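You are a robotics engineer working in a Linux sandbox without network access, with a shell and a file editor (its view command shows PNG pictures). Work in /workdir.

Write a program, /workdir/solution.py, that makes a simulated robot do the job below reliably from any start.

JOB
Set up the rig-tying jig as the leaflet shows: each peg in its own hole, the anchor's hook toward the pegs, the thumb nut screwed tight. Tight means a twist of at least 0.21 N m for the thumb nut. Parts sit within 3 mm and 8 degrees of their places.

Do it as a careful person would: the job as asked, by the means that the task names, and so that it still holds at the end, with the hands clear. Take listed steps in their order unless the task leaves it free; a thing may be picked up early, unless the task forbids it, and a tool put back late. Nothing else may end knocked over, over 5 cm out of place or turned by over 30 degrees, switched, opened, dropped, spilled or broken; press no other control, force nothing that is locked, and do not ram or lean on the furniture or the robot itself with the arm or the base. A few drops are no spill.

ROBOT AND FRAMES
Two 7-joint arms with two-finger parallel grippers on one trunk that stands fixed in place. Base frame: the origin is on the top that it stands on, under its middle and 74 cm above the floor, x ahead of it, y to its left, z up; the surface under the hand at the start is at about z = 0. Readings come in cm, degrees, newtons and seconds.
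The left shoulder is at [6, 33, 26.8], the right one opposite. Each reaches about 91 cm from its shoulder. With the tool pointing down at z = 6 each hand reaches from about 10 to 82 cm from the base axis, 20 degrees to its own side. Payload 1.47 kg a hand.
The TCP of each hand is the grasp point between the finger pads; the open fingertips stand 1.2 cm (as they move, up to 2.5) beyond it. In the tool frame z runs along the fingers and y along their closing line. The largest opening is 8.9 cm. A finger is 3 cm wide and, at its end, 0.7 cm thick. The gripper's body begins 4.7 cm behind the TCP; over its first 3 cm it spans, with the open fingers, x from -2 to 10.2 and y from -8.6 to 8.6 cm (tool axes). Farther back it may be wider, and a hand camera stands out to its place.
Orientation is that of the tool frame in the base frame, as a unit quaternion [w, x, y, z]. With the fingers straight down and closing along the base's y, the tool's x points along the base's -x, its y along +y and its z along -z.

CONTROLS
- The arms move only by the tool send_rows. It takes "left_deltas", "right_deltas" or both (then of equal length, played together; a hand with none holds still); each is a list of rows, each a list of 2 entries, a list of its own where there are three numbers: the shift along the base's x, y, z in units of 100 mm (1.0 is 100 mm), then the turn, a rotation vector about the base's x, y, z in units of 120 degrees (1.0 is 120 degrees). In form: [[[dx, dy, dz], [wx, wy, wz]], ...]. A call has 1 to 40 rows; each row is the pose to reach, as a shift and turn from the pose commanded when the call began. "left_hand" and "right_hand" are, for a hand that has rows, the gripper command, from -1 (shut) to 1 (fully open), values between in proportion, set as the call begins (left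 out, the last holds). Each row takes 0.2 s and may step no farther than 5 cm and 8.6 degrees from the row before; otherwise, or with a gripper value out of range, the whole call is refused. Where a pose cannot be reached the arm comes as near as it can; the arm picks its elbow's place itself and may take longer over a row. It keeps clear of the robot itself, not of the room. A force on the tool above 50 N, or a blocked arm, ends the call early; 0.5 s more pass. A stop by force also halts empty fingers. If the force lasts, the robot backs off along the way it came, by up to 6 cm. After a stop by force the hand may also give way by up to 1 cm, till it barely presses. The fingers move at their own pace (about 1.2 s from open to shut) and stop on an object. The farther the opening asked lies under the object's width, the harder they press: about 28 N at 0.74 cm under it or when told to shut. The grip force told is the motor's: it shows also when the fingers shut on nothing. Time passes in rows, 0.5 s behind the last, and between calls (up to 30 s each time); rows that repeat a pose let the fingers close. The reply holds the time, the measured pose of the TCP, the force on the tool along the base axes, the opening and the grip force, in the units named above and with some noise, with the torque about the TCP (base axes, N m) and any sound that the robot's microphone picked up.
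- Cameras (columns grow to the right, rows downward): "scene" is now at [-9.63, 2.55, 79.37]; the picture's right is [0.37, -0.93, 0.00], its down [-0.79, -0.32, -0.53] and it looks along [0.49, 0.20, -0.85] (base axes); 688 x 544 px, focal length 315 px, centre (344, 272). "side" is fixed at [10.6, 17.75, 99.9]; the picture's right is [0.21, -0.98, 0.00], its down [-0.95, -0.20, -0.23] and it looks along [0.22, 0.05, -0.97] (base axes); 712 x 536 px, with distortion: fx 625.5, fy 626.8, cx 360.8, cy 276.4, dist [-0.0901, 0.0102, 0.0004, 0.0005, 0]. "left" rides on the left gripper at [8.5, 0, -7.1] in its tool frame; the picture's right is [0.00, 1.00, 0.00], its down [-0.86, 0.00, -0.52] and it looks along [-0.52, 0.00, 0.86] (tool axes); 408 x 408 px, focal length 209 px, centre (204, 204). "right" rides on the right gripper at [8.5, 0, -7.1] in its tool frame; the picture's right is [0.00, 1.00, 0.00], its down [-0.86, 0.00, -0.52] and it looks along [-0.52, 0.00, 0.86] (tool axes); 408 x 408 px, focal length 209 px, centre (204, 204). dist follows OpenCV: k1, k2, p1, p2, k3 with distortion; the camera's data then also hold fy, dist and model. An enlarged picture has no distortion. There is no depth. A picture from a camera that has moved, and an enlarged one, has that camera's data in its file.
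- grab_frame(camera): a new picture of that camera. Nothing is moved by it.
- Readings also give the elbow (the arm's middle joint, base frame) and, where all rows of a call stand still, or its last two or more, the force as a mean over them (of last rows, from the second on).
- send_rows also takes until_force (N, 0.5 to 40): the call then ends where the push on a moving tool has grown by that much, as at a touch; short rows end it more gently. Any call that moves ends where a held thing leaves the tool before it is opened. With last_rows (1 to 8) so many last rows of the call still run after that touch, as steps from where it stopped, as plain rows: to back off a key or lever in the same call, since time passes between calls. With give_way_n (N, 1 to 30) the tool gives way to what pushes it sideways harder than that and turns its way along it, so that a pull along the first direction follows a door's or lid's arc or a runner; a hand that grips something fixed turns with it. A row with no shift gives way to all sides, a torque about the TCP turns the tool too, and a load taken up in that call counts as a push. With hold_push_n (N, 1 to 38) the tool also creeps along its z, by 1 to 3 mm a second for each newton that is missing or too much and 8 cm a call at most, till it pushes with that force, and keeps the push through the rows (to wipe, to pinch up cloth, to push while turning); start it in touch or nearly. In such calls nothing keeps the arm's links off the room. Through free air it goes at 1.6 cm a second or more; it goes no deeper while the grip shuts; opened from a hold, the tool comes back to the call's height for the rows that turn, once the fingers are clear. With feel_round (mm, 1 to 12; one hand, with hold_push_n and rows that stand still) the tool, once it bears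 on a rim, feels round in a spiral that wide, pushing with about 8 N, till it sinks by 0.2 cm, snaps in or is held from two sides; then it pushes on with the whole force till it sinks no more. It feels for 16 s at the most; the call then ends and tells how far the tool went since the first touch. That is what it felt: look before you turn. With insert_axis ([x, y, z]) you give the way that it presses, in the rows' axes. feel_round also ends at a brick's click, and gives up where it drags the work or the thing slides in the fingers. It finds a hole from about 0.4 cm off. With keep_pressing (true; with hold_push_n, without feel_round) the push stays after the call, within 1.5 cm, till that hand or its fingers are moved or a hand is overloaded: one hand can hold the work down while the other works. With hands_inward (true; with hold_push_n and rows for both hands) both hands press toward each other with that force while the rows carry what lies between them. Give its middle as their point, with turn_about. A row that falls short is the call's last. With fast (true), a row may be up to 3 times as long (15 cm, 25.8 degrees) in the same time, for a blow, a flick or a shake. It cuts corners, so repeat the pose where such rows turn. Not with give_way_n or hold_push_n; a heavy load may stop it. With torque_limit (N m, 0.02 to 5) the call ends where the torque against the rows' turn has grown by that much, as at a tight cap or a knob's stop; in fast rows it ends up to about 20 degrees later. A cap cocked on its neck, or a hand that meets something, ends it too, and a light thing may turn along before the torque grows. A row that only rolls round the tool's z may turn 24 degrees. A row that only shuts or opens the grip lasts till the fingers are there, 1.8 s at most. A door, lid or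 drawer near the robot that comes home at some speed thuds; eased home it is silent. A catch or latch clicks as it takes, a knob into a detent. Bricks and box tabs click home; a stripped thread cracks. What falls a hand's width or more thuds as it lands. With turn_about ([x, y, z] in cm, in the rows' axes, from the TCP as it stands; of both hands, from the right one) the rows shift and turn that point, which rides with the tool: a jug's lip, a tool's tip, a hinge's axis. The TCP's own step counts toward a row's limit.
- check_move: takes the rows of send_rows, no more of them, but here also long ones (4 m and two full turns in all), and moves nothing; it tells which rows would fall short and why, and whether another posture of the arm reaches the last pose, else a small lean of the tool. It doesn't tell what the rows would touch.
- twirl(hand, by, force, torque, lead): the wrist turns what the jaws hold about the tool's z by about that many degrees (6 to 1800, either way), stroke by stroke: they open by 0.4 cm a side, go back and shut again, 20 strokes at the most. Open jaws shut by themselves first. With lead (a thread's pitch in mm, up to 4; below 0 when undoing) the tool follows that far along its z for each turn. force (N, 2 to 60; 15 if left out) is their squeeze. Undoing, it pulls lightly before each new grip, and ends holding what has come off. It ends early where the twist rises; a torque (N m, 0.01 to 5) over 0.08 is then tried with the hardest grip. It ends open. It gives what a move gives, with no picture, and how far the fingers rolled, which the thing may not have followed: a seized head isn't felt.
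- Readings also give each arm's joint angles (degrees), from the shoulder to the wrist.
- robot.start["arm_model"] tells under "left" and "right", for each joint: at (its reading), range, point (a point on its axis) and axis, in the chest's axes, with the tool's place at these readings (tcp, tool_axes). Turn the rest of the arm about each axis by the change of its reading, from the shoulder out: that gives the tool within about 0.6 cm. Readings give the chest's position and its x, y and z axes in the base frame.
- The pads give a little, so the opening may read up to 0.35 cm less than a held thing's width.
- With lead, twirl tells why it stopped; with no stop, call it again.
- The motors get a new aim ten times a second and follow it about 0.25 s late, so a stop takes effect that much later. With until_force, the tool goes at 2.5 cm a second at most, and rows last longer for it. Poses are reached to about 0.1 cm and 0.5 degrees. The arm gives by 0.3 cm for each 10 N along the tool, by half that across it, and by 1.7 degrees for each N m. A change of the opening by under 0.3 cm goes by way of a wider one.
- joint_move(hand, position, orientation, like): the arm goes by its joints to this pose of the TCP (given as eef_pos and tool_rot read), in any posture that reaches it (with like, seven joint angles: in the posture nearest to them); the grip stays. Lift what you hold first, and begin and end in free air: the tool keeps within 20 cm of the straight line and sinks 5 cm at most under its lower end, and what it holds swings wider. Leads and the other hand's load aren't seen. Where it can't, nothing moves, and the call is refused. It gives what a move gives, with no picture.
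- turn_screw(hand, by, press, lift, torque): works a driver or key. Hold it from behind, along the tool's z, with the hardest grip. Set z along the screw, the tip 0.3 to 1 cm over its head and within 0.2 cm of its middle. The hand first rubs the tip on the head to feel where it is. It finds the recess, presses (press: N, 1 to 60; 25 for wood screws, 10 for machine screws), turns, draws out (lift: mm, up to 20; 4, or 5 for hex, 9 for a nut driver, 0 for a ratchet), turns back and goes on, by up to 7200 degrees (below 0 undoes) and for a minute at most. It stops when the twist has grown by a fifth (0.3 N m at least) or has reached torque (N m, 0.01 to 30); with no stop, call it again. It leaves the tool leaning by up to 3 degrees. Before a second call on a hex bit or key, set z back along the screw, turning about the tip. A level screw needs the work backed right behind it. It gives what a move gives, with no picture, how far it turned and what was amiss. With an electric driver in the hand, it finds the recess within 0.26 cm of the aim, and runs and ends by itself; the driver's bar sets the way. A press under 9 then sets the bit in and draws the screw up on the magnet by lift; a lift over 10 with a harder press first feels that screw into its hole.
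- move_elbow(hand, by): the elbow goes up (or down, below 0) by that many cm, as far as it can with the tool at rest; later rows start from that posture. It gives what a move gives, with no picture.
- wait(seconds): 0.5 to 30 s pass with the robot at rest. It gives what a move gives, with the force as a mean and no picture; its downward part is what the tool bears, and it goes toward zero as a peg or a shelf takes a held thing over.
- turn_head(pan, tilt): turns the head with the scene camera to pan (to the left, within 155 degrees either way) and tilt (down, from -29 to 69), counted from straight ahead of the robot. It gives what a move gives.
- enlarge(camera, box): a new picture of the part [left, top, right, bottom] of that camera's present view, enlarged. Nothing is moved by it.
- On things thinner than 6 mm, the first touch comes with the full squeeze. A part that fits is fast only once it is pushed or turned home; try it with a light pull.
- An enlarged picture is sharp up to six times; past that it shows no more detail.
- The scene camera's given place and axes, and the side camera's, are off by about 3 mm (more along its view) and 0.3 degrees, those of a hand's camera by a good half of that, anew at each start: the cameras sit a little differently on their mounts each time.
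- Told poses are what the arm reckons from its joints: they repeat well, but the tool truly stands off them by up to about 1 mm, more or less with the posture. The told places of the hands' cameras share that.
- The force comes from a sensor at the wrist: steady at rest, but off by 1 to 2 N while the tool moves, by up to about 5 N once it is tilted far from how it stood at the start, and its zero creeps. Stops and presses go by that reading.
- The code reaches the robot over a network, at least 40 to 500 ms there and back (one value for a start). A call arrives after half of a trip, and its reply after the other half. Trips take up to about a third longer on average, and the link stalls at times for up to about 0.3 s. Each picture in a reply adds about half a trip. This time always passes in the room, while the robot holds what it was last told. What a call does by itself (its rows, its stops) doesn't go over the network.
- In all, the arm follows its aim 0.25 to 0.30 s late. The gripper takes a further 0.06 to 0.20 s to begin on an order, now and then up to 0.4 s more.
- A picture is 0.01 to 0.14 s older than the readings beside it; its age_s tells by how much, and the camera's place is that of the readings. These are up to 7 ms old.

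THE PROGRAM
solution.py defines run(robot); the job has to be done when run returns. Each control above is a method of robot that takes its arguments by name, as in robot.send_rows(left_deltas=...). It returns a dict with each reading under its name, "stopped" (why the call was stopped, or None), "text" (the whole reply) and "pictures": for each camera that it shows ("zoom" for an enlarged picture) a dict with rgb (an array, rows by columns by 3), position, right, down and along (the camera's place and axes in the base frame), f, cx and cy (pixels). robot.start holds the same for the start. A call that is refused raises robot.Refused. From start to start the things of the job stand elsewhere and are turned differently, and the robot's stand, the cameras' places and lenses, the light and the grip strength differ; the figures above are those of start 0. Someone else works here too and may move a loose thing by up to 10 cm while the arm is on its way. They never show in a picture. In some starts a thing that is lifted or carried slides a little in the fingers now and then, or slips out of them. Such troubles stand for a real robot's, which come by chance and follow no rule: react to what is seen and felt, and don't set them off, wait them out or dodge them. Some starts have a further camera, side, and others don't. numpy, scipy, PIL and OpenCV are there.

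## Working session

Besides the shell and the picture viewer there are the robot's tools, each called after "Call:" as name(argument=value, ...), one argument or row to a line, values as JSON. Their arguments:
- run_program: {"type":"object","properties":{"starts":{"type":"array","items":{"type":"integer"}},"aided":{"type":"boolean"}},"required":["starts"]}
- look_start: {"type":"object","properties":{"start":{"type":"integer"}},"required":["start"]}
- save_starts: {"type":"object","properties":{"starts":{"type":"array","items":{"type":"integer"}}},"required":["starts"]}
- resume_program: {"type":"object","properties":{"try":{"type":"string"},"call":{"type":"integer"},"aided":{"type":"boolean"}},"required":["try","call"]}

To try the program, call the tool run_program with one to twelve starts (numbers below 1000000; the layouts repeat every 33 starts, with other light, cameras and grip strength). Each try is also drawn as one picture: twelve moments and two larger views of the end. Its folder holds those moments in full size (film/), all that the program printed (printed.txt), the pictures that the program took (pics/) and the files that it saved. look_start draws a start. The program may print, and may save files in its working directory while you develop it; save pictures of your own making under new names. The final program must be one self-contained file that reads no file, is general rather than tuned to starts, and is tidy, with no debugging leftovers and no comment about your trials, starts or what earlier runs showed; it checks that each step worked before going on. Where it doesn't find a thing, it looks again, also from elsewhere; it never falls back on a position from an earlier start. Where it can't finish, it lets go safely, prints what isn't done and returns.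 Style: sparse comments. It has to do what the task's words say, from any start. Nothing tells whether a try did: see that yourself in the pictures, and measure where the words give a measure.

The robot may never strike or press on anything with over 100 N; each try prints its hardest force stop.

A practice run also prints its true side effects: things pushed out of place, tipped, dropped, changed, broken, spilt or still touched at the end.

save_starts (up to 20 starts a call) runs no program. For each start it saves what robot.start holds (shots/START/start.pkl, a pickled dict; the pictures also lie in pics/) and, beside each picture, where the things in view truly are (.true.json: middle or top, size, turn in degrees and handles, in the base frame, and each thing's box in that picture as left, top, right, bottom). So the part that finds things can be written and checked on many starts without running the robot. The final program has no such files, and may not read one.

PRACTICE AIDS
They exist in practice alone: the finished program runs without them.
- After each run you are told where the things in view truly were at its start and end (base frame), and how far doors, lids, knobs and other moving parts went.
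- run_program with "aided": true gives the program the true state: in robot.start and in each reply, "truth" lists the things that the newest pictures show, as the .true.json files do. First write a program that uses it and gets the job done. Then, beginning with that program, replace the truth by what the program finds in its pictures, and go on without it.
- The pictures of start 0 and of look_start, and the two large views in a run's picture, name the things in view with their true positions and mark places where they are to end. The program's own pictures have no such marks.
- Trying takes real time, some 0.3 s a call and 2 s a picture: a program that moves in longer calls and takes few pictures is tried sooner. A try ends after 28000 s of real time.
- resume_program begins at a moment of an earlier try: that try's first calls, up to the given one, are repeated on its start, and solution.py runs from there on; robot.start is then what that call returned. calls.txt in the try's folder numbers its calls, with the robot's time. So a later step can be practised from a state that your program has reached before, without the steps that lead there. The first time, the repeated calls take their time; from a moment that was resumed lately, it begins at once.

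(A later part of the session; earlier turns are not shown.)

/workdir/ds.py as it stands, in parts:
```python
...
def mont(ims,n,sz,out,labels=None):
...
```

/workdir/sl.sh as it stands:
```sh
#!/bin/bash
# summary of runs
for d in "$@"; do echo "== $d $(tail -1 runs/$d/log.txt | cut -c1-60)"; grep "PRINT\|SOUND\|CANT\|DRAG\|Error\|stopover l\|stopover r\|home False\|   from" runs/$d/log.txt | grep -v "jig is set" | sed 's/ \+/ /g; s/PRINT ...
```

Call:
run_program(
  starts=[10,13,15,17,42,7,1,3,4,35,47,49],
  aided=true,
)

```text
start 10: the program ran to its end; ended at 1943 s after 783 calls; force stops 0; side effects: none; picture: runs/020_start10/film.png
truly, at the start (base frame, cm): red peg middle [14.4, 20.5, 2.3], turned 54.0 degrees; blue peg middle [17.1, 18.3, 0.7], turned 62.0 degrees; yellow peg middle [41.6, 28.3, 3.5], turned -109.0 degrees; blue peg middle [39.6, 16.4, 3.5], turned 24.0 degrees; red peg middle [21.9, 7.7, 3.5], turned 73.0 degrees; hook anchor middle [49.1, 2.6, 3.4], turned -6.0 degrees; line guide middle [39.0, -20.9, 3.8], turned 143.0 degrees; felt pad middle [24.7, -20.5, 2.3], turned -90.0 degrees; leader spool middle [15.5, -19.5, 1.1], turned 82.0 degrees; brake disc middle [42.2, -4.0, 2.2], turned -90.0 degrees; thumb nut middle [44.3, -9.4, 2.0], turned -56.0 degrees; green peg middle [29.7, 32.0, 3.6], turned -90.0 degrees; jig kit board middle [35.2, 3.0, 1.3], turned -90.0 degrees; jig leaflet middle [62.7, 3.0, 13.3], turned -90.0 degrees; jig base middle [30.2, 3.0, 4.2], turned -90.0 degrees; yellow reel cloth middle [62.4, 33.5, 1.4], its own corners [[54.8, 42.9, 0.1], [53.9, 26.5, 0.1], [68.3, 25.3, 0.1], [69.6, 43.9, 0.1]], 37% lying open
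truly, at the end (base frame, cm): red peg middle [14.4, 20.5, 2.3], turned 54.0 degrees; blue peg middle [52.0, -6.2, 0.7], turned 0.0 degrees; yellow peg middle [33.1, 4.1, 4.2], turned -156.0 degrees; blue peg middle [27.4, 11.4, 4.2], turned -7.0 degrees; red peg middle [33.1, 15.0, 4.2], turned 116.0 degrees; hook anchor middle [30.3, 18.1, 4.1], turned -91.0 degrees; line guide middle [30.2, -6.7, 4.5], turned 90.0 degrees; felt pad middle [24.7, -20.5, 2.3], turned -90.0 degrees; leader spool middle [15.5, -19.5, 1.1], turned 82.0 degrees; brake disc middle [42.2, -4.0, 2.2], turned -90.0 degrees; thumb nut middle [44.3, -9.4, 2.0], turned -56.0 degrees; red boot sock middle [17.7, 54.4, 0.5], its own corners (two of the hem, then the upper outer ends) [[35.7, 50.1, 0.8], [18.3, 62.8, 0.3], [-1.6, 52.8, 0.3], [2.0, 46.5, 1.2]], the middle of its top edge [20.5, 53.3, 0.6], 100% lying open; red boot sock middle [17.7, 48.1, 0.3], its own corners (two of the hem, then the upper outer ends) [[35.8, 43.8, 0.6], [18.3, 56.5, 0.1], [-1.8, 46.6, 0.2], [2.0, 40.0, 0.6]], the middle of its top edge [20.5, 47.0, 0.2], 100% lying open
Trying again: the guide slipped out of the fingers.
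Trying again: a part slipped out of the fingers.
Trying again: the blue peg can't be taken where it lies.
Trying again: the blue peg can't be taken where it lies.
Trying again: the blue peg can't be taken where it lies.
Trying again: the blue peg can't be taken where it lies.
Trying again: the blue peg can't be taken where it lies.
Trying again: the blue peg can't be taken where it lies.
Trying again: the blue peg can't be taken where it lies.
Trying again: the blue peg can't be taken where it lies.
Trying again: the blue peg can't be taken where it lies.
Trying again: the blue peg can't be taken where it lies.
Stopped because the blue peg could not be fitted. Not done: blue peg, red peg, felt pad, spool, brake disc, thumb nut.

start 13: the program ran to its end; ended at 655 s after 381 calls; force stops 0; side effects: none; picture: runs/020_start13/film.png
truly, at the start (base frame, cm): red peg middle [47.6, 9.4, 3.5], turned -18.0 degrees; blue peg middle [43.5, 25.1, 3.5], turned 136.0 degrees; yellow peg middle [47.0, 20.6, 3.5], turned -153.0 degrees; blue peg middle [16.7, 29.6, 0.7], turned -52.0 degrees; red peg middle [38.9, 31.4, 3.5], turned -13.0 degrees; hook anchor middle [20.0, 23.5, 3.4], turned 23.0 degrees; line guide middle [20.2, 8.9, 3.8], turned -87.0 degrees; felt pad middle [24.7, -20.5, 2.3], turned -90.0 degrees; leader spool middle [38.6, -24.5, 2.3], turned 17.0 degrees; brake disc middle [42.2, -4.0, 2.2], turned -90.0 degrees; thumb nut middle [17.6, -11.1, 1.4], turned 97.0 degrees; jig leaflet middle [62.5, 2.4, 13.3], turned -90.0 degrees; green peg middle [29.7, 32.0, 3.6], turned -90.0 degrees; jig base middle [30.2, 3.0, 4.2], turned -90.0 degrees; jig kit board middle [35.2, 3.0, 1.3], turned -90.0 degrees
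truly, at the end (base frame, cm): red peg middle [33.0, 15.0, 4.2], turned 57.0 degrees; blue peg middle [27.4, 11.4, 4.2], turned 133.0 degrees; yellow peg middle [33.0, 4.2, 4.2], turned -140.0 degrees; blue peg middle [45.8, 3.2, 1.9], turned -12.0 degrees; red peg middle [38.9, 31.4, 3.5], turned -13.0 degrees; hook anchor middle [30.2, 18.1, 4.1], turned -90.0 degrees; line guide middle [30.2, -6.6, 4.5], turned -90.0 degrees; felt pad middle [24.7, -20.5, 2.3], turned -90.0 degrees; leader spool middle [38.6, -24.5, 2.3], turned 17.0 degrees; brake disc middle [42.2, -4.0, 2.2], turned -90.0 degrees; thumb nut middle [17.6, -11.1, 1.4], turned 97.0 degrees; red boot sock middle [17.7, 54.4, 0.5], its own corners (two of the hem, then the upper outer ends) [[35.7, 50.1, 0.8], [18.3, 62.8, 0.3], [-1.6, 52.8, 0.3], [2.0, 46.5, 1.2]], the middle of its top edge [20.5, 53.3, 0.6], 100% lying open; red boot sock middle [17.7, 48.1, 0.3], its own corners (two of the hem, then the upper outer ends) [[35.8, 43.8, 0.6], [18.3, 56.5, 0.1], [-1.8, 46.6, 0.2], [2.0, 40.0, 0.6]], the middle of its top edge [20.5, 47.0, 0.2], 100% lying open
Trying again: the blue peg can't be put there as it is held.
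Trying again: the blue peg can't be put there as it is held.
Trying again: the blue peg can't be put there as it is held.
Trying again: the blue peg can't be put there as it is held.
Trying again: the blue peg can't be put there as it is held.
Trying again: the blue peg can't be put there as it is held.
Trying again: the blue peg can't be put there as it is held.
Trying again: the blue peg can't be put there as it is held.
Trying again: the blue peg can't be put there as it is held.
Trying again: the blue peg can't be put there as it is held.
Trying again: the blue peg can't be put there as it is held.
Stopped because the blue peg could not be fitted. Not done: blue peg, red peg, felt pad, spool, brake disc, thumb nut.

start 15: the program ran to its end; ended at 1021 s after 402 calls; force stops 0; side effects: none; picture: runs/020_start15/film.png
truly, at the start (base frame, cm): red peg middle [15.9, 26.3, 2.3], turned 63.0 degrees; blue peg middle [20.8, 26.7, 3.5], turned -99.0 degrees; yellow peg middle [15.3, 21.9, 2.3], turned -23.0 degrees; blue peg middle [23.6, 27.8, 1.9], turned 130.0 degrees; red peg middle [46.8, 16.3, 3.5], turned -78.0 degrees; hook anchor middle [19.8, 40.6, 3.4], turned -31.0 degrees; line guide middle [44.1, -8.1, 3.8], turned -22.0 degrees; felt pad middle [24.7, -15.5, 2.3], turned -90.0 degrees; leader spool middle [28.0, -26.6, 2.1], turned -15.0 degrees; brake disc middle [42.2, 1.0, 2.2], turned -90.0 degrees; thumb nut middle [49.6, 5.1, 2.0], turned 149.0 degrees; jig leaflet middle [62.9, 6.1, 13.3], turned -90.0 degrees; red boot sock middle [17.7, 59.4, 0.5], its own corners (two of the hem, then the upper outer ends) [[35.7, 55.1, 0.8], [18.3, 67.8, 0.3], [-1.6, 57.8, 0.3], [2.0, 51.5, 1.2]], the middle of its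 top edge [20.5, 58.3, 0.6], 100% lying open; red boot sock middle [17.7, 53.1, 0.3], its own corners (two of the hem, then the upper outer ends) [[35.8, 48.8, 0.6], [18.3, 61.5, 0.1], [-1.8, 51.6, 0.2], [2.0, 45.0, 0.6]], the middle of its top edge [20.5, 52.0, 0.2], 100% lying open; jig base middle [30.2, 8.0, 4.2], turned -90.0 degrees; jig kit board middle [35.2, 8.0, 1.3], turned -90.0 degrees
truly, at the end (base frame, cm): red peg middle [33.0, 2.1, 4.2], turned 136.0 degrees; blue peg middle [27.4, 16.5, 4.2], turned -112.0 degrees; yellow peg middle [33.0, 9.2, 4.2], turned -39.0 degrees; blue peg middle [27.4, 5.7, 4.2], turned -168.0 degrees; red peg middle [33.0, 20.1, 4.2], turned -125.0 degrees; hook anchor middle [30.2, 23.2, 4.1], turned -90.0 degrees; line guide middle [30.2, -1.5, 4.5], turned -90.0 degrees; felt pad middle [30.1, -6.6, 3.3], turned -78.0 degrees; leader spool middle [30.2, -6.6, 4.6], turned 139.0 degrees; brake disc middle [30.1, -6.5, 5.8], turned -103.0 degrees; thumb nut middle [30.1, -6.5, 6.7], turned 76.0 degrees; red boot sock middle [17.7, 59.4, 0.5], its own corners (two of the hem, then the upper outer ends) [[35.7, 55.1, 0.8], [18.3, 67.8, 0.3], [-1.6, 57.8, 0.3], [2.0, 51.5, 1.2]], the middle of its top edge [20.5, 58.3, 0.6], 100% lying open; red boot sock middle [17.7, 53.1, 0.3], its own corners (two of the hem, then the upper outer ends) [[35.8, 48.8, 0.6], [18.3, 61.5, 0.1], [-1.8, 51.6, 0.2], [2.0, 45.0, 0.6]], the middle of its top edge [20.5, 52.0, 0.2], 100% lying open
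The jig is set up.

start 17: the program ran to its end; ended at 1082 s after 502 calls; force stops 0; side effects: none; picture: runs/020_start17/film.png
truly, at the start (base frame, cm): red peg middle [17.4, 31.8, 2.3], turned 162.0 degrees; blue peg middle [24.1, 23.0, 1.9], turned -66.0 degrees; yellow peg middle [45.8, 7.9, 3.5], turned -100.0 degrees; blue peg middle [16.0, 4.0, 2.3], turned 166.0 degrees; red peg middle [19.5, 38.0, 2.3], turned 101.0 degrees; hook anchor middle [16.8, 12.0, 2.2], turned -2.0 degrees; line guide middle [39.9, 26.1, 3.8], turned 165.0 degrees; felt pad middle [24.7, -20.5, 2.3], turned -90.0 degrees; leader spool middle [36.9, -28.2, 2.3], turned 39.0 degrees; brake disc middle [42.2, -4.0, 2.2], turned -90.0 degrees; thumb nut middle [17.8, -8.4, 1.0], turned 163.0 degrees; green bait towel middle [51.9, 53.0, 1.6], its own corners [[40.9, 44.4, 1.2], [62.0, 45.2, 0.3], [59.9, 63.2, 0.6], [43.4, 59.9, 3.9]], 37% lying open; jig leaflet middle [62.7, 3.0, 13.3], turned -90.0 degrees; yellow reel cloth middle [62.4, 33.4, 1.4], its own corners [[54.8, 42.9, 0.1], [53.9, 26.5, 0.1], [68.3, 25.3, 0.1], [69.6, 43.9, 0.1]], 37% lying open; green peg middle [29.7, 32.0, 3.6], turned -90.0 degrees; jig base middle [30.2, 3.0, 4.2], turned -90.0 degrees
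truly, at the end (base frame, cm): red peg middle [33.0, 15.0, 4.2], turned 173.0 degrees; blue peg middle [27.4, 0.6, 4.2], turned 47.0 degrees; yellow peg middle [33.0, 4.2, 4.2], turned -85.0 degrees; blue peg middle [27.4, 11.4, 4.2], turned 149.0 degrees; red peg middle [33.0, -3.0, 4.2], turned 163.0 degrees; hook anchor middle [30.2, 18.2, 4.1], turned -90.0 degrees; line guide middle [30.2, -6.6, 4.5], turned 90.0 degrees; felt pad middle [30.2, -11.6, 3.3], turned -91.0 degrees; leader spool middle [30.1, -11.6, 4.6], turned 52.0 degrees; brake disc middle [30.1, -11.6, 5.8], turned -117.0 degrees; thumb nut middle [30.2, -11.6, 6.7], turned 169.0 degrees; red boot sock middle [17.7, 54.4, 0.5], its own corners (two of the hem, then the upper outer ends) [[35.8, 50.0, 0.8], [18.4, 62.8, 0.3], [-1.6, 52.8, 0.3], [2.0, 46.5, 1.2]], the middle of its top edge [20.5, 53.3, 0.6], 100% lying open; red boot sock middle [17.7, 48.1, 0.3], its own corners (two of the hem, then the upper outer ends) [[35.8, 43.7, 0.6], [18.3, 56.5, 0.1], [-1.7, 46.6, 0.2], [2.0, 40.0, 0.6]], the middle of its top edge [20.5, 46.9, 0.2], 100% lying open
Trying again: the blue peg can't be put there as it is held.
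Trying again: the blue peg can't be put there as it is held.
Trying again: the blue peg can't be put there as it is held.
Trying again: the blue peg can't be put there as it is held.
Trying again: the blue peg can't be put there as it is held.
The jig is set up.

start 42: the program ran to its end; ended at 1055 s after 526 calls; force stops 0; side effects: none; picture: runs/020_start42/film.png
truly, at the start (base frame, cm): red peg middle [21.4, 24.0, 3.5], turned 93.0 degrees; blue peg middle [49.3, 26.6, 3.5], turned -42.0 degrees; yellow peg middle [41.6, 23.3, 3.5], turned -79.0 degrees; blue peg middle [44.3, 36.2, 3.5], turned 123.0 degrees; red peg middle [20.7, 10.7, 3.5], turned -58.0 degrees; hook anchor middle [18.3, 39.2, 2.2], turned -65.0 degrees; line guide middle [41.7, -15.6, 3.8], turned 65.0 degrees; felt pad middle [24.7, -20.5, 2.3], turned -90.0 degrees; leader spool middle [16.4, -24.8, 1.1], turned 66.0 degrees; brake disc middle [42.2, -4.0, 2.2], turned -90.0 degrees; thumb nut middle [15.0, -1.9, 0.8], turned 25.0 degrees; green peg middle [29.7, 32.0, 3.6], turned -90.0 degrees; jig kit board middle [35.2, 3.0, 1.3], turned -90.0 degrees; jig base middle [30.2, 3.0, 4.2], turned -90.0 degrees; jig leaflet middle [62.7, 3.0, 13.3], turned -90.0 degrees; yellow reel cloth middle [62.4, 33.5, 1.4], its own corners [[54.8, 42.9, 0.1], [53.9, 26.5, 0.1], [68.3, 25.3, 0.1], [69.6, 43.9, 0.1]], 37% lying open
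truly, at the end (base frame, cm): red peg middle [33.0, -3.0, 4.2], turned 73.0 degrees; blue peg middle [27.4, 11.4, 4.2], turned -92.0 degrees; yellow peg middle [33.0, 4.2, 4.2], turned -116.0 degrees; blue peg middle [27.3, 0.6, 4.2], turned 74.0 degrees; red peg middle [33.0, 15.0, 4.2], turned -20.0 degrees; hook anchor middle [30.2, 18.2, 4.1], turned -91.0 degrees; line guide middle [30.2, -6.6, 4.5], turned 90.0 degrees; felt pad middle [30.1, -11.6, 3.3], turned -107.0 degrees; leader spool middle [30.2, -11.6, 4.6], turned 109.0 degrees; brake disc middle [30.1, -11.6, 5.8], turned -105.0 degrees; thumb nut middle [30.2, -11.6, 6.7], turned 15.0 degrees; red boot sock middle [17.7, 54.4, 0.5], its own corners (two of the hem, then the upper outer ends) [[35.7, 50.1, 0.8], [18.3, 62.8, 0.3], [-1.6, 52.8, 0.3], [2.0, 46.5, 1.2]], the middle of its top edge [20.5, 53.3, 0.6], 100% lying open; red boot sock middle [17.7, 48.1, 0.3], its own corners (two of the hem, then the upper outer ends) [[35.8, 43.8, 0.6], [18.3, 56.5, 0.1], [-1.8, 46.6, 0.2], [2.0, 40.0, 0.6]], the middle of its top edge [20.5, 47.0, 0.2], 100% lying open
Trying again: the thumb nut is not where it was.
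The jig is set up.

start 7: the program ran to its end; ended at 1267 s after 518 calls; force stops 0; side effects: none; picture: runs/020_start7/film.png
truly, at the start (base frame, cm): red peg middle [14.2, 12.3, 2.3], turned 92.0 degrees; blue peg middle [43.6, 46.5, 3.5], turned -98.0 degrees; yellow peg middle [19.3, 34.4, 3.5], turned 99.0 degrees; blue peg middle [21.4, 28.6, 3.5], turned 42.0 degrees; red peg middle [20.1, 12.3, 3.5], turned 64.0 degrees; line guide middle [48.1, 28.7, 3.8], turned -156.0 degrees; felt pad middle [24.7, -10.5, 2.3], turned -90.0 degrees; leader spool middle [15.8, -9.4, 1.1], turned -166.0 degrees; brake disc middle [42.2, 6.0, 2.2], turned -90.0 degrees; thumb nut middle [31.9, -19.4, 2.0], turned 37.0 degrees; jig leaflet middle [62.7, 13.0, 13.3], turned -90.0 degrees; green peg middle [29.7, 42.0, 3.6], turned -90.0 degrees; yellow reel cloth middle [62.4, 43.4, 1.4], its own corners [[54.8, 52.9, 0.1], [53.9, 36.5, 0.1], [68.3, 35.3, 0.1], [69.6, 53.9, 0.1]], 37% lying open; jig base middle [30.2, 13.0, 4.2], turned -90.0 degrees; jig kit board middle [35.2, 13.0, 1.3], turned -90.0 degrees; green bait towel middle [51.9, 63.0, 1.6], its own corners [[40.9, 54.4, 1.2], [62.0, 55.2, 0.3], [59.9, 73.2, 0.6], [43.4, 69.9, 3.9]], 37% lying open
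truly, at the end (base frame, cm): red peg middle [33.0, 7.0, 4.2], turned 74.0 degrees; blue peg middle [27.3, 10.6, 4.2], turned -172.0 degrees; yellow peg middle [32.9, 14.2, 4.2], turned 166.0 degrees; blue peg middle [27.4, 21.4, 4.2], turned 34.0 degrees; red peg middle [33.0, 25.0, 4.2], turned 117.0 degrees; hook anchor middle [30.2, 28.2, 4.1], turned -90.0 degrees; line guide middle [30.2, 3.4, 4.5], turned -91.0 degrees; felt pad middle [30.1, -1.6, 3.3], turned -82.0 degrees; leader spool middle [30.1, -1.6, 4.6], turned -144.0 degrees; brake disc middle [30.1, -1.6, 5.8], turned -75.0 degrees; thumb nut middle [30.1, -1.6, 6.7], turned 23.0 degrees; red boot sock middle [17.7, 64.4, 0.5], its own corners (two of the hem, then the upper outer ends) [[35.8, 60.0, 0.8], [18.4, 72.8, 0.3], [-1.6, 62.8, 0.3], [2.0, 56.5, 1.2]], the middle of its top edge [20.5, 63.3, 0.6], 100% lying open; red boot sock middle [17.7, 58.1, 0.3], its own corners (two of the hem, then the upper outer ends) [[35.8, 53.7, 0.6], [18.3, 66.5, 0.1], [-1.7, 56.6, 0.2], [2.0, 50.0, 0.6]], the middle of its top edge [20.5, 56.9, 0.2], 100% lying open
Trying again: the anchor is not where it was.
Trying again: the anchor is not where it was.
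Trying again: the anchor is not where it was.
Trying again: the anchor is not where it was.
Trying again: the anchor is not where it was.
Trying again: the anchor is not where it was.
The jig is set up.

start 1: the program ran to its end; ended at 697 s after 343 calls; force stops 0; side effects: none; picture: runs/020_start1/film.png
truly, at the start (base frame, cm): red peg middle [38.3, 9.4, 3.5], turned 36.0 degrees; blue peg middle [43.1, 27.6, 3.5], turned -102.0 degrees; yellow peg middle [19.7, 30.3, 3.5], turned -103.0 degrees; blue peg middle [39.1, 40.1, 2.3], turned -35.0 degrees; red peg middle [44.9, 8.0, 3.5], turned 125.0 degrees; hook anchor middle [20.1, 17.3, 3.4], turned -28.0 degrees; line guide middle [23.5, 35.5, 3.8], turned 17.0 degrees; felt pad middle [24.7, -20.5, 2.3], turned -90.0 degrees; leader spool middle [45.9, 1.9, 2.3], turned -8.0 degrees; brake disc middle [42.2, -4.0, 2.2], turned -90.0 degrees; thumb nut middle [31.2, -27.5, 2.0], turned -92.0 degrees; green peg middle [29.7, 32.0, 3.6], turned -90.0 degrees; jig base middle [30.2, 3.0, 4.2], turned -90.0 degrees; jig kit board middle [35.2, 3.0, 1.3], turned -90.0 degrees; jig leaflet middle [62.7, 3.0, 13.3], turned -90.0 degrees; yellow reel cloth middle [62.4, 33.5, 1.4], its own corners [[54.8, 42.9, 0.1], [53.9, 26.5, 0.1], [68.3, 25.3, 0.1], [69.6, 43.9, 0.1]], 37% lying open
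truly, at the end (base frame, cm): red peg middle [32.9, 15.1, 4.2], turned -10.0 degrees; blue peg middle [27.4, 11.5, 4.2], turned -90.0 degrees; yellow peg middle [33.0, 4.3, 4.2], turned -18.0 degrees; blue peg middle [27.4, 0.7, 4.2], turned -158.0 degrees; red peg middle [33.0, -3.0, 4.2], turned 48.0 degrees; hook anchor middle [30.1, 18.2, 4.1], turned -90.0 degrees; line guide middle [30.1, -6.5, 4.5], turned -90.0 degrees; felt pad middle [30.1, -11.6, 3.3], turned -13.0 degrees; leader spool middle [30.2, -11.4, 4.6], turned -41.0 degrees; brake disc middle [30.2, -11.5, 5.8], turned -117.0 degrees; thumb nut middle [30.2, -11.5, 6.7], turned -116.0 degrees; red boot sock middle [17.7, 54.4, 0.5], its own corners (two of the hem, then the upper outer ends) [[35.7, 50.1, 0.8], [18.3, 62.8, 0.3], [-1.6, 52.8, 0.3], [2.0, 46.5, 1.2]], the middle of its top edge [20.5, 53.3, 0.6], 100% lying open; red boot sock middle [17.7, 48.1, 0.3], its own corners (two of the hem, then the upper outer ends) [[35.8, 43.8, 0.6], [18.3, 56.5, 0.1], [-1.8, 46.6, 0.2], [2.0, 40.0, 0.6]], the middle of its top edge [20.5, 47.0, 0.2], 100% lying open
The jig is set up.

start 3: the program ran to its end; ended at 103 s after 63 calls; force stops 0; side effects: none; picture: runs/020_start3/film.png
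truly, at the start (base frame, cm): red peg middle [17.2, 20.4, 2.3], turned 105.0 degrees; blue peg middle [42.6, 17.3, 3.5], turned -173.0 degrees; yellow peg middle [20.7, 28.8, 3.5], turned -36.0 degrees; blue peg middle [38.7, 15.7, 3.5], turned 24.0 degrees; red peg middle [48.0, 29.9, 3.5], turned -19.0 degrees; hook anchor middle [49.7, 3.2, 3.4], turned -98.0 degrees; line guide middle [14.4, 13.9, 2.6], turned 150.0 degrees; felt pad middle [24.7, -10.5, 2.3], turned -90.0 degrees; leader spool middle [38.5, -20.6, 2.3], turned -75.0 degrees; brake disc middle [42.2, 6.0, 2.2], turned -90.0 degrees; thumb nut middle [39.4, -4.5, 2.0], turned -61.0 degrees; jig leaflet middle [62.7, 13.0, 13.3], turned -90.0 degrees; green peg middle [29.7, 42.0, 3.6], turned -90.0 degrees; jig base middle [30.2, 13.0, 4.2], turned -90.0 degrees; jig kit board middle [35.2, 13.0, 1.3], turned -90.0 degrees; yellow reel cloth middle [62.4, 43.4, 1.4], its own corners [[54.8, 52.9, 0.1], [53.9, 36.5, 0.1], [68.3, 35.3, 0.1], [69.6, 53.9, 0.1]], 37% lying open
truly, at the end (base frame, cm): red peg middle [17.2, 20.4, 2.3], turned 105.0 degrees; blue peg middle [42.6, 17.3, 3.5], turned -173.0 degrees; yellow peg middle [20.7, 28.8, 3.5], turned -36.0 degrees; blue peg middle [38.7, 15.7, 3.5], turned 24.0 degrees; red peg middle [48.0, 29.9, 3.5], turned -19.0 degrees; hook anchor middle [49.7, 3.2, 3.4], turned -98.0 degrees; line guide middle [14.4, 13.9, 2.6], turned 150.0 degrees; felt pad middle [24.7, -10.5, 2.3], turned -90.0 degrees; leader spool middle [38.5, -20.6, 2.3], turned -75.0 degrees; brake disc middle [42.2, 6.0, 2.2], turned -90.0 degrees; thumb nut middle [39.4, -4.5, 2.0], turned -61.0 degrees; red boot sock middle [17.7, 64.4, 0.5], its own corners (two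 of the hem, then the upper outer ends) [[35.8, 60.0, 0.8], [18.4, 72.8, 0.3], [-1.6, 62.8, 0.3], [2.0, 56.5, 1.2]], the middle of its top edge [20.5, 63.3, 0.6], 100% lying open; red boot sock middle [17.7, 58.1, 0.3], its own corners (two of the hem, then the upper outer ends) [[35.8, 53.7, 0.6], [18.3, 66.5, 0.1], [-1.7, 56.6, 0.2], [2.0, 50.0, 0.6]], the middle of its top edge [20.5, 56.9, 0.2], 100% lying open
Stopped because the leaflet could not be read. Not done: the whole jig.

start 4: the program ran to its end; ended at 909 s after 373 calls; force stops 0; side effects: none; picture: runs/020_start4/film.png
truly, at the start (base frame, cm): red peg middle [23.8, 33.1, 3.5], turned 12.0 degrees; blue peg middle [39.0, 31.2, 3.5], turned -158.0 degrees; yellow peg middle [17.6, 48.0, 2.3], turned -42.0 degrees; blue peg middle [39.6, 9.7, 3.5], turned 165.0 degrees; red peg middle [38.8, 42.6, 3.5], turned 74.0 degrees; hook anchor middle [44.5, 36.7, 3.4], turned -142.0 degrees; line guide middle [47.2, 24.2, 3.8], turned 33.0 degrees; felt pad middle [24.7, -10.5, 2.3], turned -90.0 degrees; leader spool middle [44.3, -14.4, 2.3], turned -127.0 degrees; brake disc middle [42.2, 6.0, 2.2], turned -90.0 degrees; thumb nut middle [20.5, 5.6, 2.0], turned 42.0 degrees; green peg middle [29.7, 42.0, 3.6], turned -90.0 degrees; jig leaflet middle [63.0, 13.1, 13.3], turned -89.0 degrees; green bait towel middle [51.9, 63.0, 1.6], its own corners [[40.9, 54.4, 1.2], [62.0, 55.2, 0.3], [59.9, 73.2, 0.6], [43.4, 69.9, 3.9]], 37% lying open; jig base middle [30.2, 13.0, 4.2], turned -90.0 degrees; jig kit board middle [35.2, 13.0, 1.3], turned -90.0 degrees
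truly, at the end (base frame, cm): red peg middle [33.0, 25.0, 4.2], turned 37.0 degrees; blue peg middle [27.4, 21.4, 4.2], turned -144.0 degrees; yellow peg middle [32.9, 14.2, 4.2], turned 108.0 degrees; blue peg middle [27.4, 10.6, 4.2], turned 167.0 degrees; red peg middle [33.0, 7.0, 4.2], turned 115.0 degrees; hook anchor middle [30.2, 28.1, 4.1], turned -90.0 degrees; line guide middle [30.2, 3.4, 4.5], turned 90.0 degrees; felt pad middle [30.1, -1.6, 3.3], turned -77.0 degrees; leader spool middle [30.2, -1.7, 4.6], turned -67.0 degrees; brake disc middle [30.1, -1.6, 5.8], turned -90.0 degrees; thumb nut middle [30.2, -1.6, 6.7], turned -11.0 degrees; red boot sock middle [17.7, 64.4, 0.5], its own corners (two of the hem, then the upper outer ends) [[35.8, 60.0, 0.8], [18.4, 72.8, 0.3], [-1.6, 62.8, 0.3], [2.0, 56.5, 1.2]], the middle of its top edge [20.5, 63.3, 0.6], 100% lying open; red boot sock middle [17.7, 58.1, 0.3], its own corners (two of the hem, then the upper outer ends) [[35.8, 53.7, 0.6], [18.3, 66.5, 0.1], [-1.7, 56.6, 0.2], [2.0, 50.0, 0.6]], the middle of its top edge [20.5, 56.9, 0.2], 100% lying open
The jig is set up.

start 35: the program ran to its end; ended at 1035 s after 504 calls; force stops 0; side effects: none; picture: runs/020_start35/film.png
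truly, at the start (base frame, cm): red peg middle [17.5, 49.3, 0.7], turned 179.0 degrees; blue peg middle [47.9, 46.0, 3.5], turned -55.0 degrees; yellow peg middle [16.9, 38.6, 0.7], turned -104.0 degrees; blue peg middle [36.2, 57.7, 2.3], turned -107.0 degrees; red peg middle [15.7, 16.9, 2.3], turned 19.0 degrees; hook anchor middle [43.3, 34.2, 3.4], turned -136.0 degrees; line guide middle [16.8, 54.7, 0.8], turned -159.0 degrees; felt pad middle [24.7, -0.5, 2.3], turned -90.0 degrees; leader spool middle [18.1, 24.4, 2.0], turned 83.0 degrees; brake disc middle [42.2, 16.0, 2.2], turned -90.0 degrees; thumb nut middle [48.0, 3.3, 2.0], turned 158.0 degrees; jig leaflet middle [62.7, 21.7, 13.3], turned -91.0 degrees; red boot sock middle [17.7, 74.4, 0.5], its own corners (two of the hem, then the upper outer ends) [[35.8, 70.0, 0.8], [18.4, 82.8, 0.3], [-1.6, 72.8, 0.3], [2.0, 66.5, 1.2]], the middle of its top edge [20.5, 73.3, 0.6], 100% lying open; red boot sock middle [17.7, 68.1, 0.3], its own corners (two of the hem, then the upper outer ends) [[35.8, 63.7, 0.6], [18.3, 76.5, 0.1], [-1.7, 66.6, 0.2], [2.0, 60.0, 0.6]], the middle of its top edge [20.5, 66.9, 0.2], 100% lying open; jig base middle [30.2, 23.0, 4.2], turned -90.0 degrees; jig kit board middle [35.2, 23.0, 1.3], turned -90.0 degrees
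truly, at the end (base frame, cm): red peg middle [32.9, 17.0, 4.2], turned -137.0 degrees; blue peg middle [27.4, 31.4, 4.2], turned -103.0 degrees; yellow peg middle [33.0, 24.1, 4.2], turned -58.0 degrees; blue peg middle [27.4, 20.6, 4.2], turned 72.0 degrees; red peg middle [33.0, 35.0, 4.2], turned 136.0 degrees; hook anchor middle [30.2, 38.1, 4.1], turned -89.0 degrees; line guide middle [30.1, 13.3, 4.5], turned -90.0 degrees; felt pad middle [30.2, 8.4, 3.3], turned 1.0 degrees; leader spool middle [30.1, 8.4, 4.6], turned 152.0 degrees; brake disc middle [30.2, 8.4, 5.8], turned -56.0 degrees; thumb nut middle [30.2, 8.4, 6.7], turned 170.0 degrees; red boot sock middle [17.7, 74.4, 0.5], its own corners (two of the hem, then the upper outer ends) [[35.8, 70.0, 0.8], [18.4, 82.8, 0.3], [-1.6, 72.8, 0.3], [2.0, 66.5, 1.2]], the middle of its top edge [20.5, 73.3, 0.6], 100% lying open; red boot sock middle [17.7, 68.1, 0.3], its own corners (two of the hem, then the upper outer ends) [[35.8, 63.7, 0.6], [18.3, 76.5, 0.1], [-1.7, 66.6, 0.2], [2.0, 60.0, 0.6]], the middle of its top edge [20.5, 66.9, 0.2], 100% lying open; green peg middle [29.7, 52.0, 3.6], turned -90.0 degrees
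Trying again: the red peg is not where it was.
Trying again: the red peg is not where it was.
The jig is set up.

start 47: the program ran to its end; ended at 1214 s after 571 calls; force stops 0; side effects: none; picture: runs/020_start47/film.png
truly, at the start (base frame, cm): red peg middle [16.8, 55.8, 2.3], turned -95.0 degrees; blue peg middle [46.8, 49.0, 3.5], turned -118.0 degrees; yellow peg middle [17.7, 30.1, 2.3], turned 91.0 degrees; blue peg middle [19.8, 36.7, 3.5], turned -121.0 degrees; red peg middle [15.0, 43.5, 2.3], turned 125.0 degrees; hook anchor middle [48.7, 44.9, 3.4], turned 2.0 degrees; line guide middle [27.6, 56.9, 3.8], turned -145.0 degrees; felt pad middle [24.7, -0.5, 2.3], turned -90.0 degrees; leader spool middle [17.1, -0.9, 1.8], turned 26.0 degrees; brake disc middle [42.2, 16.0, 2.2], turned -90.0 degrees; thumb nut middle [46.8, -0.7, 2.0], turned 90.0 degrees; red boot sock middle [17.7, 74.4, 0.5], its own corners (two of the hem, then the upper outer ends) [[35.8, 70.0, 0.8], [18.4, 82.8, 0.3], [-1.6, 72.8, 0.3], [2.0, 66.5, 1.2]], the middle of its top edge [20.5, 73.3, 0.6], 100% lying open; red boot sock middle [17.7, 68.1, 0.3], its own corners (two of the hem, then the upper outer ends) [[35.8, 63.7, 0.6], [18.3, 76.5, 0.1], [-1.7, 66.6, 0.2], [2.0, 60.0, 0.6]], the middle of its top edge [20.5, 66.9, 0.2], 100% lying open; jig leaflet middle [62.7, 23.0, 13.3], turned -90.0 degrees; green peg middle [29.7, 52.0, 3.6], turned -90.0 degrees; jig base middle [30.2, 23.0, 4.2], turned -90.0 degrees
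truly, at the end (base frame, cm): red peg middle [32.9, 35.0, 4.2], turned -121.0 degrees; blue peg middle [27.4, 20.6, 4.2], turned 136.0 degrees; yellow peg middle [32.9, 24.2, 4.2], turned 84.0 degrees; blue peg middle [27.4, 31.4, 4.2], turned -92.0 degrees; red peg middle [33.0, 17.0, 4.2], turned 100.0 degrees; hook anchor middle [30.1, 38.1, 4.1], turned -90.0 degrees; line guide middle [30.2, 13.4, 4.5], turned 90.0 degrees; felt pad middle [30.1, 8.3, 3.3], turned -45.0 degrees; leader spool middle [30.2, 8.4, 4.6], turned 51.0 degrees; brake disc middle [30.1, 8.4, 5.8], turned -120.0 degrees; thumb nut middle [30.2, 8.4, 6.7], turned 65.0 degrees; red boot sock middle [17.7, 74.4, 0.5], its own corners (two of the hem, then the upper outer ends) [[35.8, 70.0, 0.8], [18.4, 82.8, 0.3], [-1.6, 72.8, 0.3], [2.0, 66.5, 1.2]], the middle of its top edge [20.5, 73.3, 0.6], 100% lying open; red boot sock middle [17.7, 68.1, 0.3], its own corners (two of the hem, then the upper outer ends) [[35.8, 63.7, 0.6], [18.3, 76.5, 0.1], [-1.7, 66.6, 0.2], [2.0, 60.0, 0.6]], the middle of its top edge [20.5, 66.9, 0.2], 100% lying open; green peg middle [29.7, 52.0, 3.6], turned -90.0 degrees
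Trying again: the red peg is not where it was.
Trying again: the red peg did not go into its place.
Stopped because not all parts stayed in their places. Not done: red peg, yellow peg.

start 49: the program ran to its end; ended at 735 s after 355 calls; force stops 0; side effects: none; picture: runs/020_start49/film.png
truly, at the start (base frame, cm): red peg middle [13.3, 11.8, 2.3], turned -124.0 degrees; blue peg middle [10.2, 22.0, 0.7], turned 67.0 degrees; yellow peg middle [39.4, 34.7, 3.5], turned 5.0 degrees; blue peg middle [42.9, 20.0, 3.5], turned 83.0 degrees; red peg middle [14.7, 21.6, 3.5], turned -88.0 degrees; hook anchor middle [15.7, 16.8, 3.4], turned -122.0 degrees; line guide middle [24.2, 38.1, 2.6], turned -121.0 degrees; felt pad middle [19.7, -20.5, 2.3], turned -90.0 degrees; leader spool middle [42.5, -20.9, 2.3], turned -92.0 degrees; brake disc middle [37.2, -4.0, 2.2], turned -90.0 degrees; thumb nut middle [12.2, -17.6, 0.8], turned 40.0 degrees; jig leaflet middle [58.4, 1.6, 13.3], turned -91.0 degrees; green bait towel middle [46.9, 53.0, 1.6], its own corners [[35.9, 44.4, 1.2], [57.0, 45.2, 0.3], [54.9, 63.2, 0.6], [38.4, 59.9, 3.9]], 37% lying open; yellow reel cloth middle [57.4, 33.4, 1.4], its own corners [[49.8, 42.9, 0.1], [48.9, 26.5, 0.1], [63.3, 25.3, 0.1], [64.6, 43.9, 0.1]], 37% lying open; jig kit board middle [30.2, 3.0, 1.3], turned -90.0 degrees; green peg middle [24.7, 32.0, 3.6], turned -90.0 degrees
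truly, at the end (base frame, cm): red peg middle [28.0, -3.0, 4.2], turned -141.0 degrees; blue peg middle [22.3, 0.6, 4.2], turned -90.0 degrees; yellow peg middle [28.0, 4.2, 4.2], turned -49.0 degrees; blue peg middle [22.4, 11.4, 4.2], turned 97.0 degrees; red peg middle [28.0, 15.0, 4.2], turned -111.0 degrees; hook anchor middle [25.2, 18.2, 4.1], turned -90.0 degrees; line guide middle [25.2, -6.6, 4.5], turned 90.0 degrees; felt pad middle [25.2, -11.6, 3.3], turned -75.0 degrees; leader spool middle [25.2, -11.5, 4.6], turned 27.0 degrees; brake disc middle [25.1, -11.6, 5.8], turned -151.0 degrees; thumb nut middle [25.2, -11.6, 6.7], turned 48.0 degrees; red boot sock middle [12.7, 54.4, 0.5], its own corners (two of the hem, then the upper outer ends) [[30.8, 50.0, 0.8], [13.4, 62.8, 0.3], [-6.6, 52.8, 0.3], [-3.0, 46.5, 1.2]], the middle of its top edge [15.5, 53.3, 0.6], 100% lying open; red boot sock middle [12.7, 48.1, 0.3], its own corners (two of the hem, then the upper outer ends) [[30.8, 43.7, 0.6], [13.3, 56.5, 0.1], [-6.7, 46.6, 0.2], [-3.0, 40.0, 0.6]], the middle of its top edge [15.5, 46.9, 0.2], 100% lying open
The jig is set up.
```

```bash
cd /workdir; for s in 10 13 17 47; do ./sl.sh 020_start$s | awk '!(c[substr($0,10,40)]++>2)' | head -24; done; cat lg.sh; cat runs/020_start3/log.txt; tail -25 runs/020_start3/calls.txt | cut -c1-150; ls runs/020_start3/pics | tail -30
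```

```text
== 020_start10  783  1943 END
 86 172 the guide slipped out of the fingers.
 90 177 check guide home False lift 0.55 at [30.14 -6.64 5.04] tilt 0 yaw -0 ERR [-8.76 14.46 1.24] (tilt 0 yaw 143.0) sc -6.2 e 0.10 p 0.11 #10
 230 406 from [ 62. 31. 5. 81. -20. 96. 62.] [34. 9. 19.] to [ 62. 31. 4. 81. -20. 96. 61.] [34. 9. 19.] gaps [8.9 8.9 8.9 8.9 8.9] open 0.32
 230 406 a part slipped out of the fingers.
 234 411 check blue peg home False lift 0.53 at [27.28 0.56 4.75] tilt 0 yaw -90 ERR [ -0.12 -10.84 0.55] (tilt 0 yaw -7.0) sc -3.8 e 0.17 p 0.00 #43
 289 561 DRAG 0s None
 289 561 the blue peg can't be taken where it lies.
 293 586 check blue peg home False lift 0.55 at [27.31 0.59 4.78] tilt 0 yaw -90 ERR [ -0.09 -10.81 0.58] (tilt 0 yaw -7.0) sc -4.5 e 0.12 p 0.00 #54
 348 726 DRAG 0s None
 348 726 the blue peg can't be taken where it lies.
 352 751 check blue peg home False lift 0.50 at [27.31 0.6 4.72] tilt 0 yaw -90 ERR [ -0.09 -10.8 0.52] (tilt 0 yaw -7.0) sc -4.2 e 0.14 p 0.00 #65
 407 889 DRAG 0s None
 407 889 the blue peg can't be taken where it lies.
 411 915 check blue peg home False lift 0.52 at [27.32 0.57 4.73] tilt 0 yaw -90 ERR [ -0.08 -10.83 0.53] (tilt 0 yaw -7.0) sc -4.4 e 0.12 p 0.00 #76
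 466 1055 DRAG 0s None
 466 1055 the blue peg can't be taken where it lies.
 470 1079 check blue peg home False lift 0.49 at [27.31 0.6 4.72] tilt 0 yaw -90 ERR [ -0.09 -10.8 0.52] (tilt 0 yaw -7.0) sc -4.5 e 0.12 p 0.00 #87
 525 1217 DRAG 0s None
 525 1217 the blue peg can't be taken where it lies.
 529 1242 check blue peg home False lift 0.51 at [27.33 0.58 4.72] tilt 0 yaw -90 ERR [ -0.07 -10.82 0.52] (tilt 0 yaw -7.0) sc -4.3 e 0.13 p 0.00 #98
 584 1384 DRAG 0s None
 584 1384 the blue peg can't be taken where it lies.
 588 1408 check blue peg home False lift -0.12 at [27.31 0.57 4.09] tilt 0 yaw -90 ERR [ -0.09 -10.83 -0.11] (tilt 0 yaw -7.0) sc -4.4 e 0.09 p 0.00 #109
== 020_start13  381   655 END
 192 329 the blue peg can't be put there as it is held.
 211 361 the blue peg can't be put there as it is held.
 228 390 the blue peg can't be put there as it is held.
 379 650 PRINT Stopped because the blue peg could not be fitted. Not done: blue peg, red peg, felt pad, spool, brake disc, thumb nut.
== 020_start17  502  1082 END
 198 372 the blue peg can't be put there as it is held.
 221 419 the blue peg can't be put there as it is held.
 246 468 the blue peg can't be put there as it is held.
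== 020_start47  571  1213 END
 71 148 from [-35. 1. 19. 131. -0. 48. -13.] [48. 45. 14.] to [-70. -20. 44. 137. -69. -7. 6.] [58. 48. 33.] gaps [9.5 9.5 9.4 9.3 9.2] open 2.0
 74 152 from [-71. -20. 45. 138. -64. -7. 1.] [58. 47. 33.] to [-106. -40. 70. 143. -137. -62. 24.] [30. 38. 14.] gaps [9.3 9.2 9.2 9. 5.9] open 2.0
 75 152 from [-71. -20. 45. 138. -64. -7. 1.] [58. 47. 33.] to [ -88. -30. 57. 141. -100. -35. 13.] [51. 40. 23.] gaps [9.3 9.3 9.2 9.2 9.2] open 2.0
 362 857 check red peg home False lift 0.53 at [33.15 34.84 4.78] tilt 1 yaw -90 ERR [ 0.25 -0.16 0.58] (tilt 0 yaw 169.0) sc 4.7 e 0.54 p 0.66 #72
 378 882 check red peg home False lift 0.39 at [33.04 16.82 4.62] tilt 1 yaw -90 ERR [ 0.14 -0.08 0.42] (tilt 0 yaw 156.0) sc 4.3 e 0.51 p 0.69 #76
 386 899 check red peg home False lift 0.36 at [33.06 34.83 4.6 ] tilt 1 yaw -90 ERR [ 0.16 -0.17 0.4 ] (tilt 0 yaw 169.0) sc 5.5 e 0.57 p 0.75 #78
 409 934 check red peg home False lift -0.21 at [32.98 16.92 4.02] tilt 2 yaw -90 ERR [ 0.08 0.02 -0.18] (tilt 0 yaw 156.0) sc 3.6 e 0.48 p 0.71 #84
 410 934 the red peg is not where it was.
 425 959 check red peg home False lift 0.46 at [33.13 34.84 4.7 ] tilt 1 yaw -90 ERR [ 0.13 -0.16 0.5 ] (tilt 0 yaw 163.0) sc 5.2 e 0.58 p 0.67 #89
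 441 983 check red peg home False lift 0.39 at [33.04 16.83 4.62] tilt 1 yaw -90 ERR [ 0.14 -0.07 0.42] (tilt 0 yaw 156.0) sc 4.2 e 0.50 p 0.67 #93
 449 999 check red peg home False lift 0.41 at [33.14 34.86 4.65] tilt 1 yaw -90 ERR [ 0.14 -0.14 0.45] (tilt 0 yaw 163.0) sc 5.4 e 0.56 p 0.75 #95
 486 1060 the red peg did not go into its place.
 548 1173 check red peg home False lift 0.50 at [33.12 34.86 4.75] tilt 1 yaw -90 ERR [ 0.22 -0.14 0.55] (tilt 0 yaw -121.0) sc 4.5 e 0.53 p 0.66 #117
 556 1185 check yellow peg home False lift 0.45 at [33.06 24.05 4.68] tilt 1 yaw -90 ERR [ 0.16 -0.15 0.48] (tilt 0 yaw 84.0) sc 4.1 e 0.50 p 0.65 #119
 568 1204 PRINT Stopped because not all parts stayed in their places. Not done: red peg, yellow peg.
#!/bin/bash
# lg.sh RUN from to
awk -v a=$2 -v b=$3 '$1>=a && $1<=b' runs/$1/log.txt | grep -v "jig_here\|^.\{11\}    [a-z ]* at \[" | sed 's/ \+/ /g; s/stopped: stopped in //; s/ hand)//; s/the force on the tool changed/F/' | cut -c1-${W:-175}
  21    38 cal left [-0.09  0.12  0.18] [-0.02 -0.09 -0.04] jig [30.22 12.9   0.  ] -90.03
  36    67 cal right [-0.03 -0.34 -0.28] [ 0.05 -0.03 -0.02] jig [30.28 13.06 -0.  ] -89.94
  59    94 PRINT Stopped because the leaflet could not be read. Not done: the whole jig.
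  63   103 END
39 74.1 s joint_move
40 74.2 s enlarge
41 74.4 s enlarge
42 74.6 s enlarge
43 74.7 s enlarge
44 74.9 s enlarge
45 75.1 s enlarge
46 75.2 s enlarge
47 78.0 s joint_move
48 79.9 s joint_move
49 81.4 s joint_move
50 83.0 s send_rows
51 83.1 s enlarge
52 85.1 s send_rows
53 86.7 s joint_move
54 88.5 s send_rows
55 88.6 s enlarge
56 90.8 s send_rows
57 92.9 s joint_move
58 94.5 s send_rows
59 94.6 s enlarge
60 96.5 s send_rows
61 98.8 s joint_move
62 101.0 s joint_move
63 102.9 s joint_move
021_zoom.json
021_zoom.png
026_zoom.json
026_zoom.png
035_zoom.json
035_zoom.png
040_zoom.json
040_zoom.png
046_zoom.json
046_zoom.png
051_zoom.json
051_zoom.png
052_zoom.json
052_zoom.png
053_zoom.json
053_zoom.png
054_zoom.json
054_zoom.png
055_zoom.json
055_zoom.png
056_zoom.json
056_zoom.png
057_zoom.json
057_zoom.png
063_zoom.json
063_zoom.png
068_zoom.json
068_zoom.png
073_zoom.json
073_zoom.png
```

```bash
cd /workdir && python - <<'EOF'
import cv2,ds
fs=[f'runs/020_start3/pics/0{n}_zoom.png' for n in (51,52,53,54,55,56,57,63,68,73)]
ds.mont([cv2.imread(f)[...,::-1] for f in fs],4,340,'v/a.png',[f[-12:-9] for f in fs])
EOF
```

```text
(no output)
```

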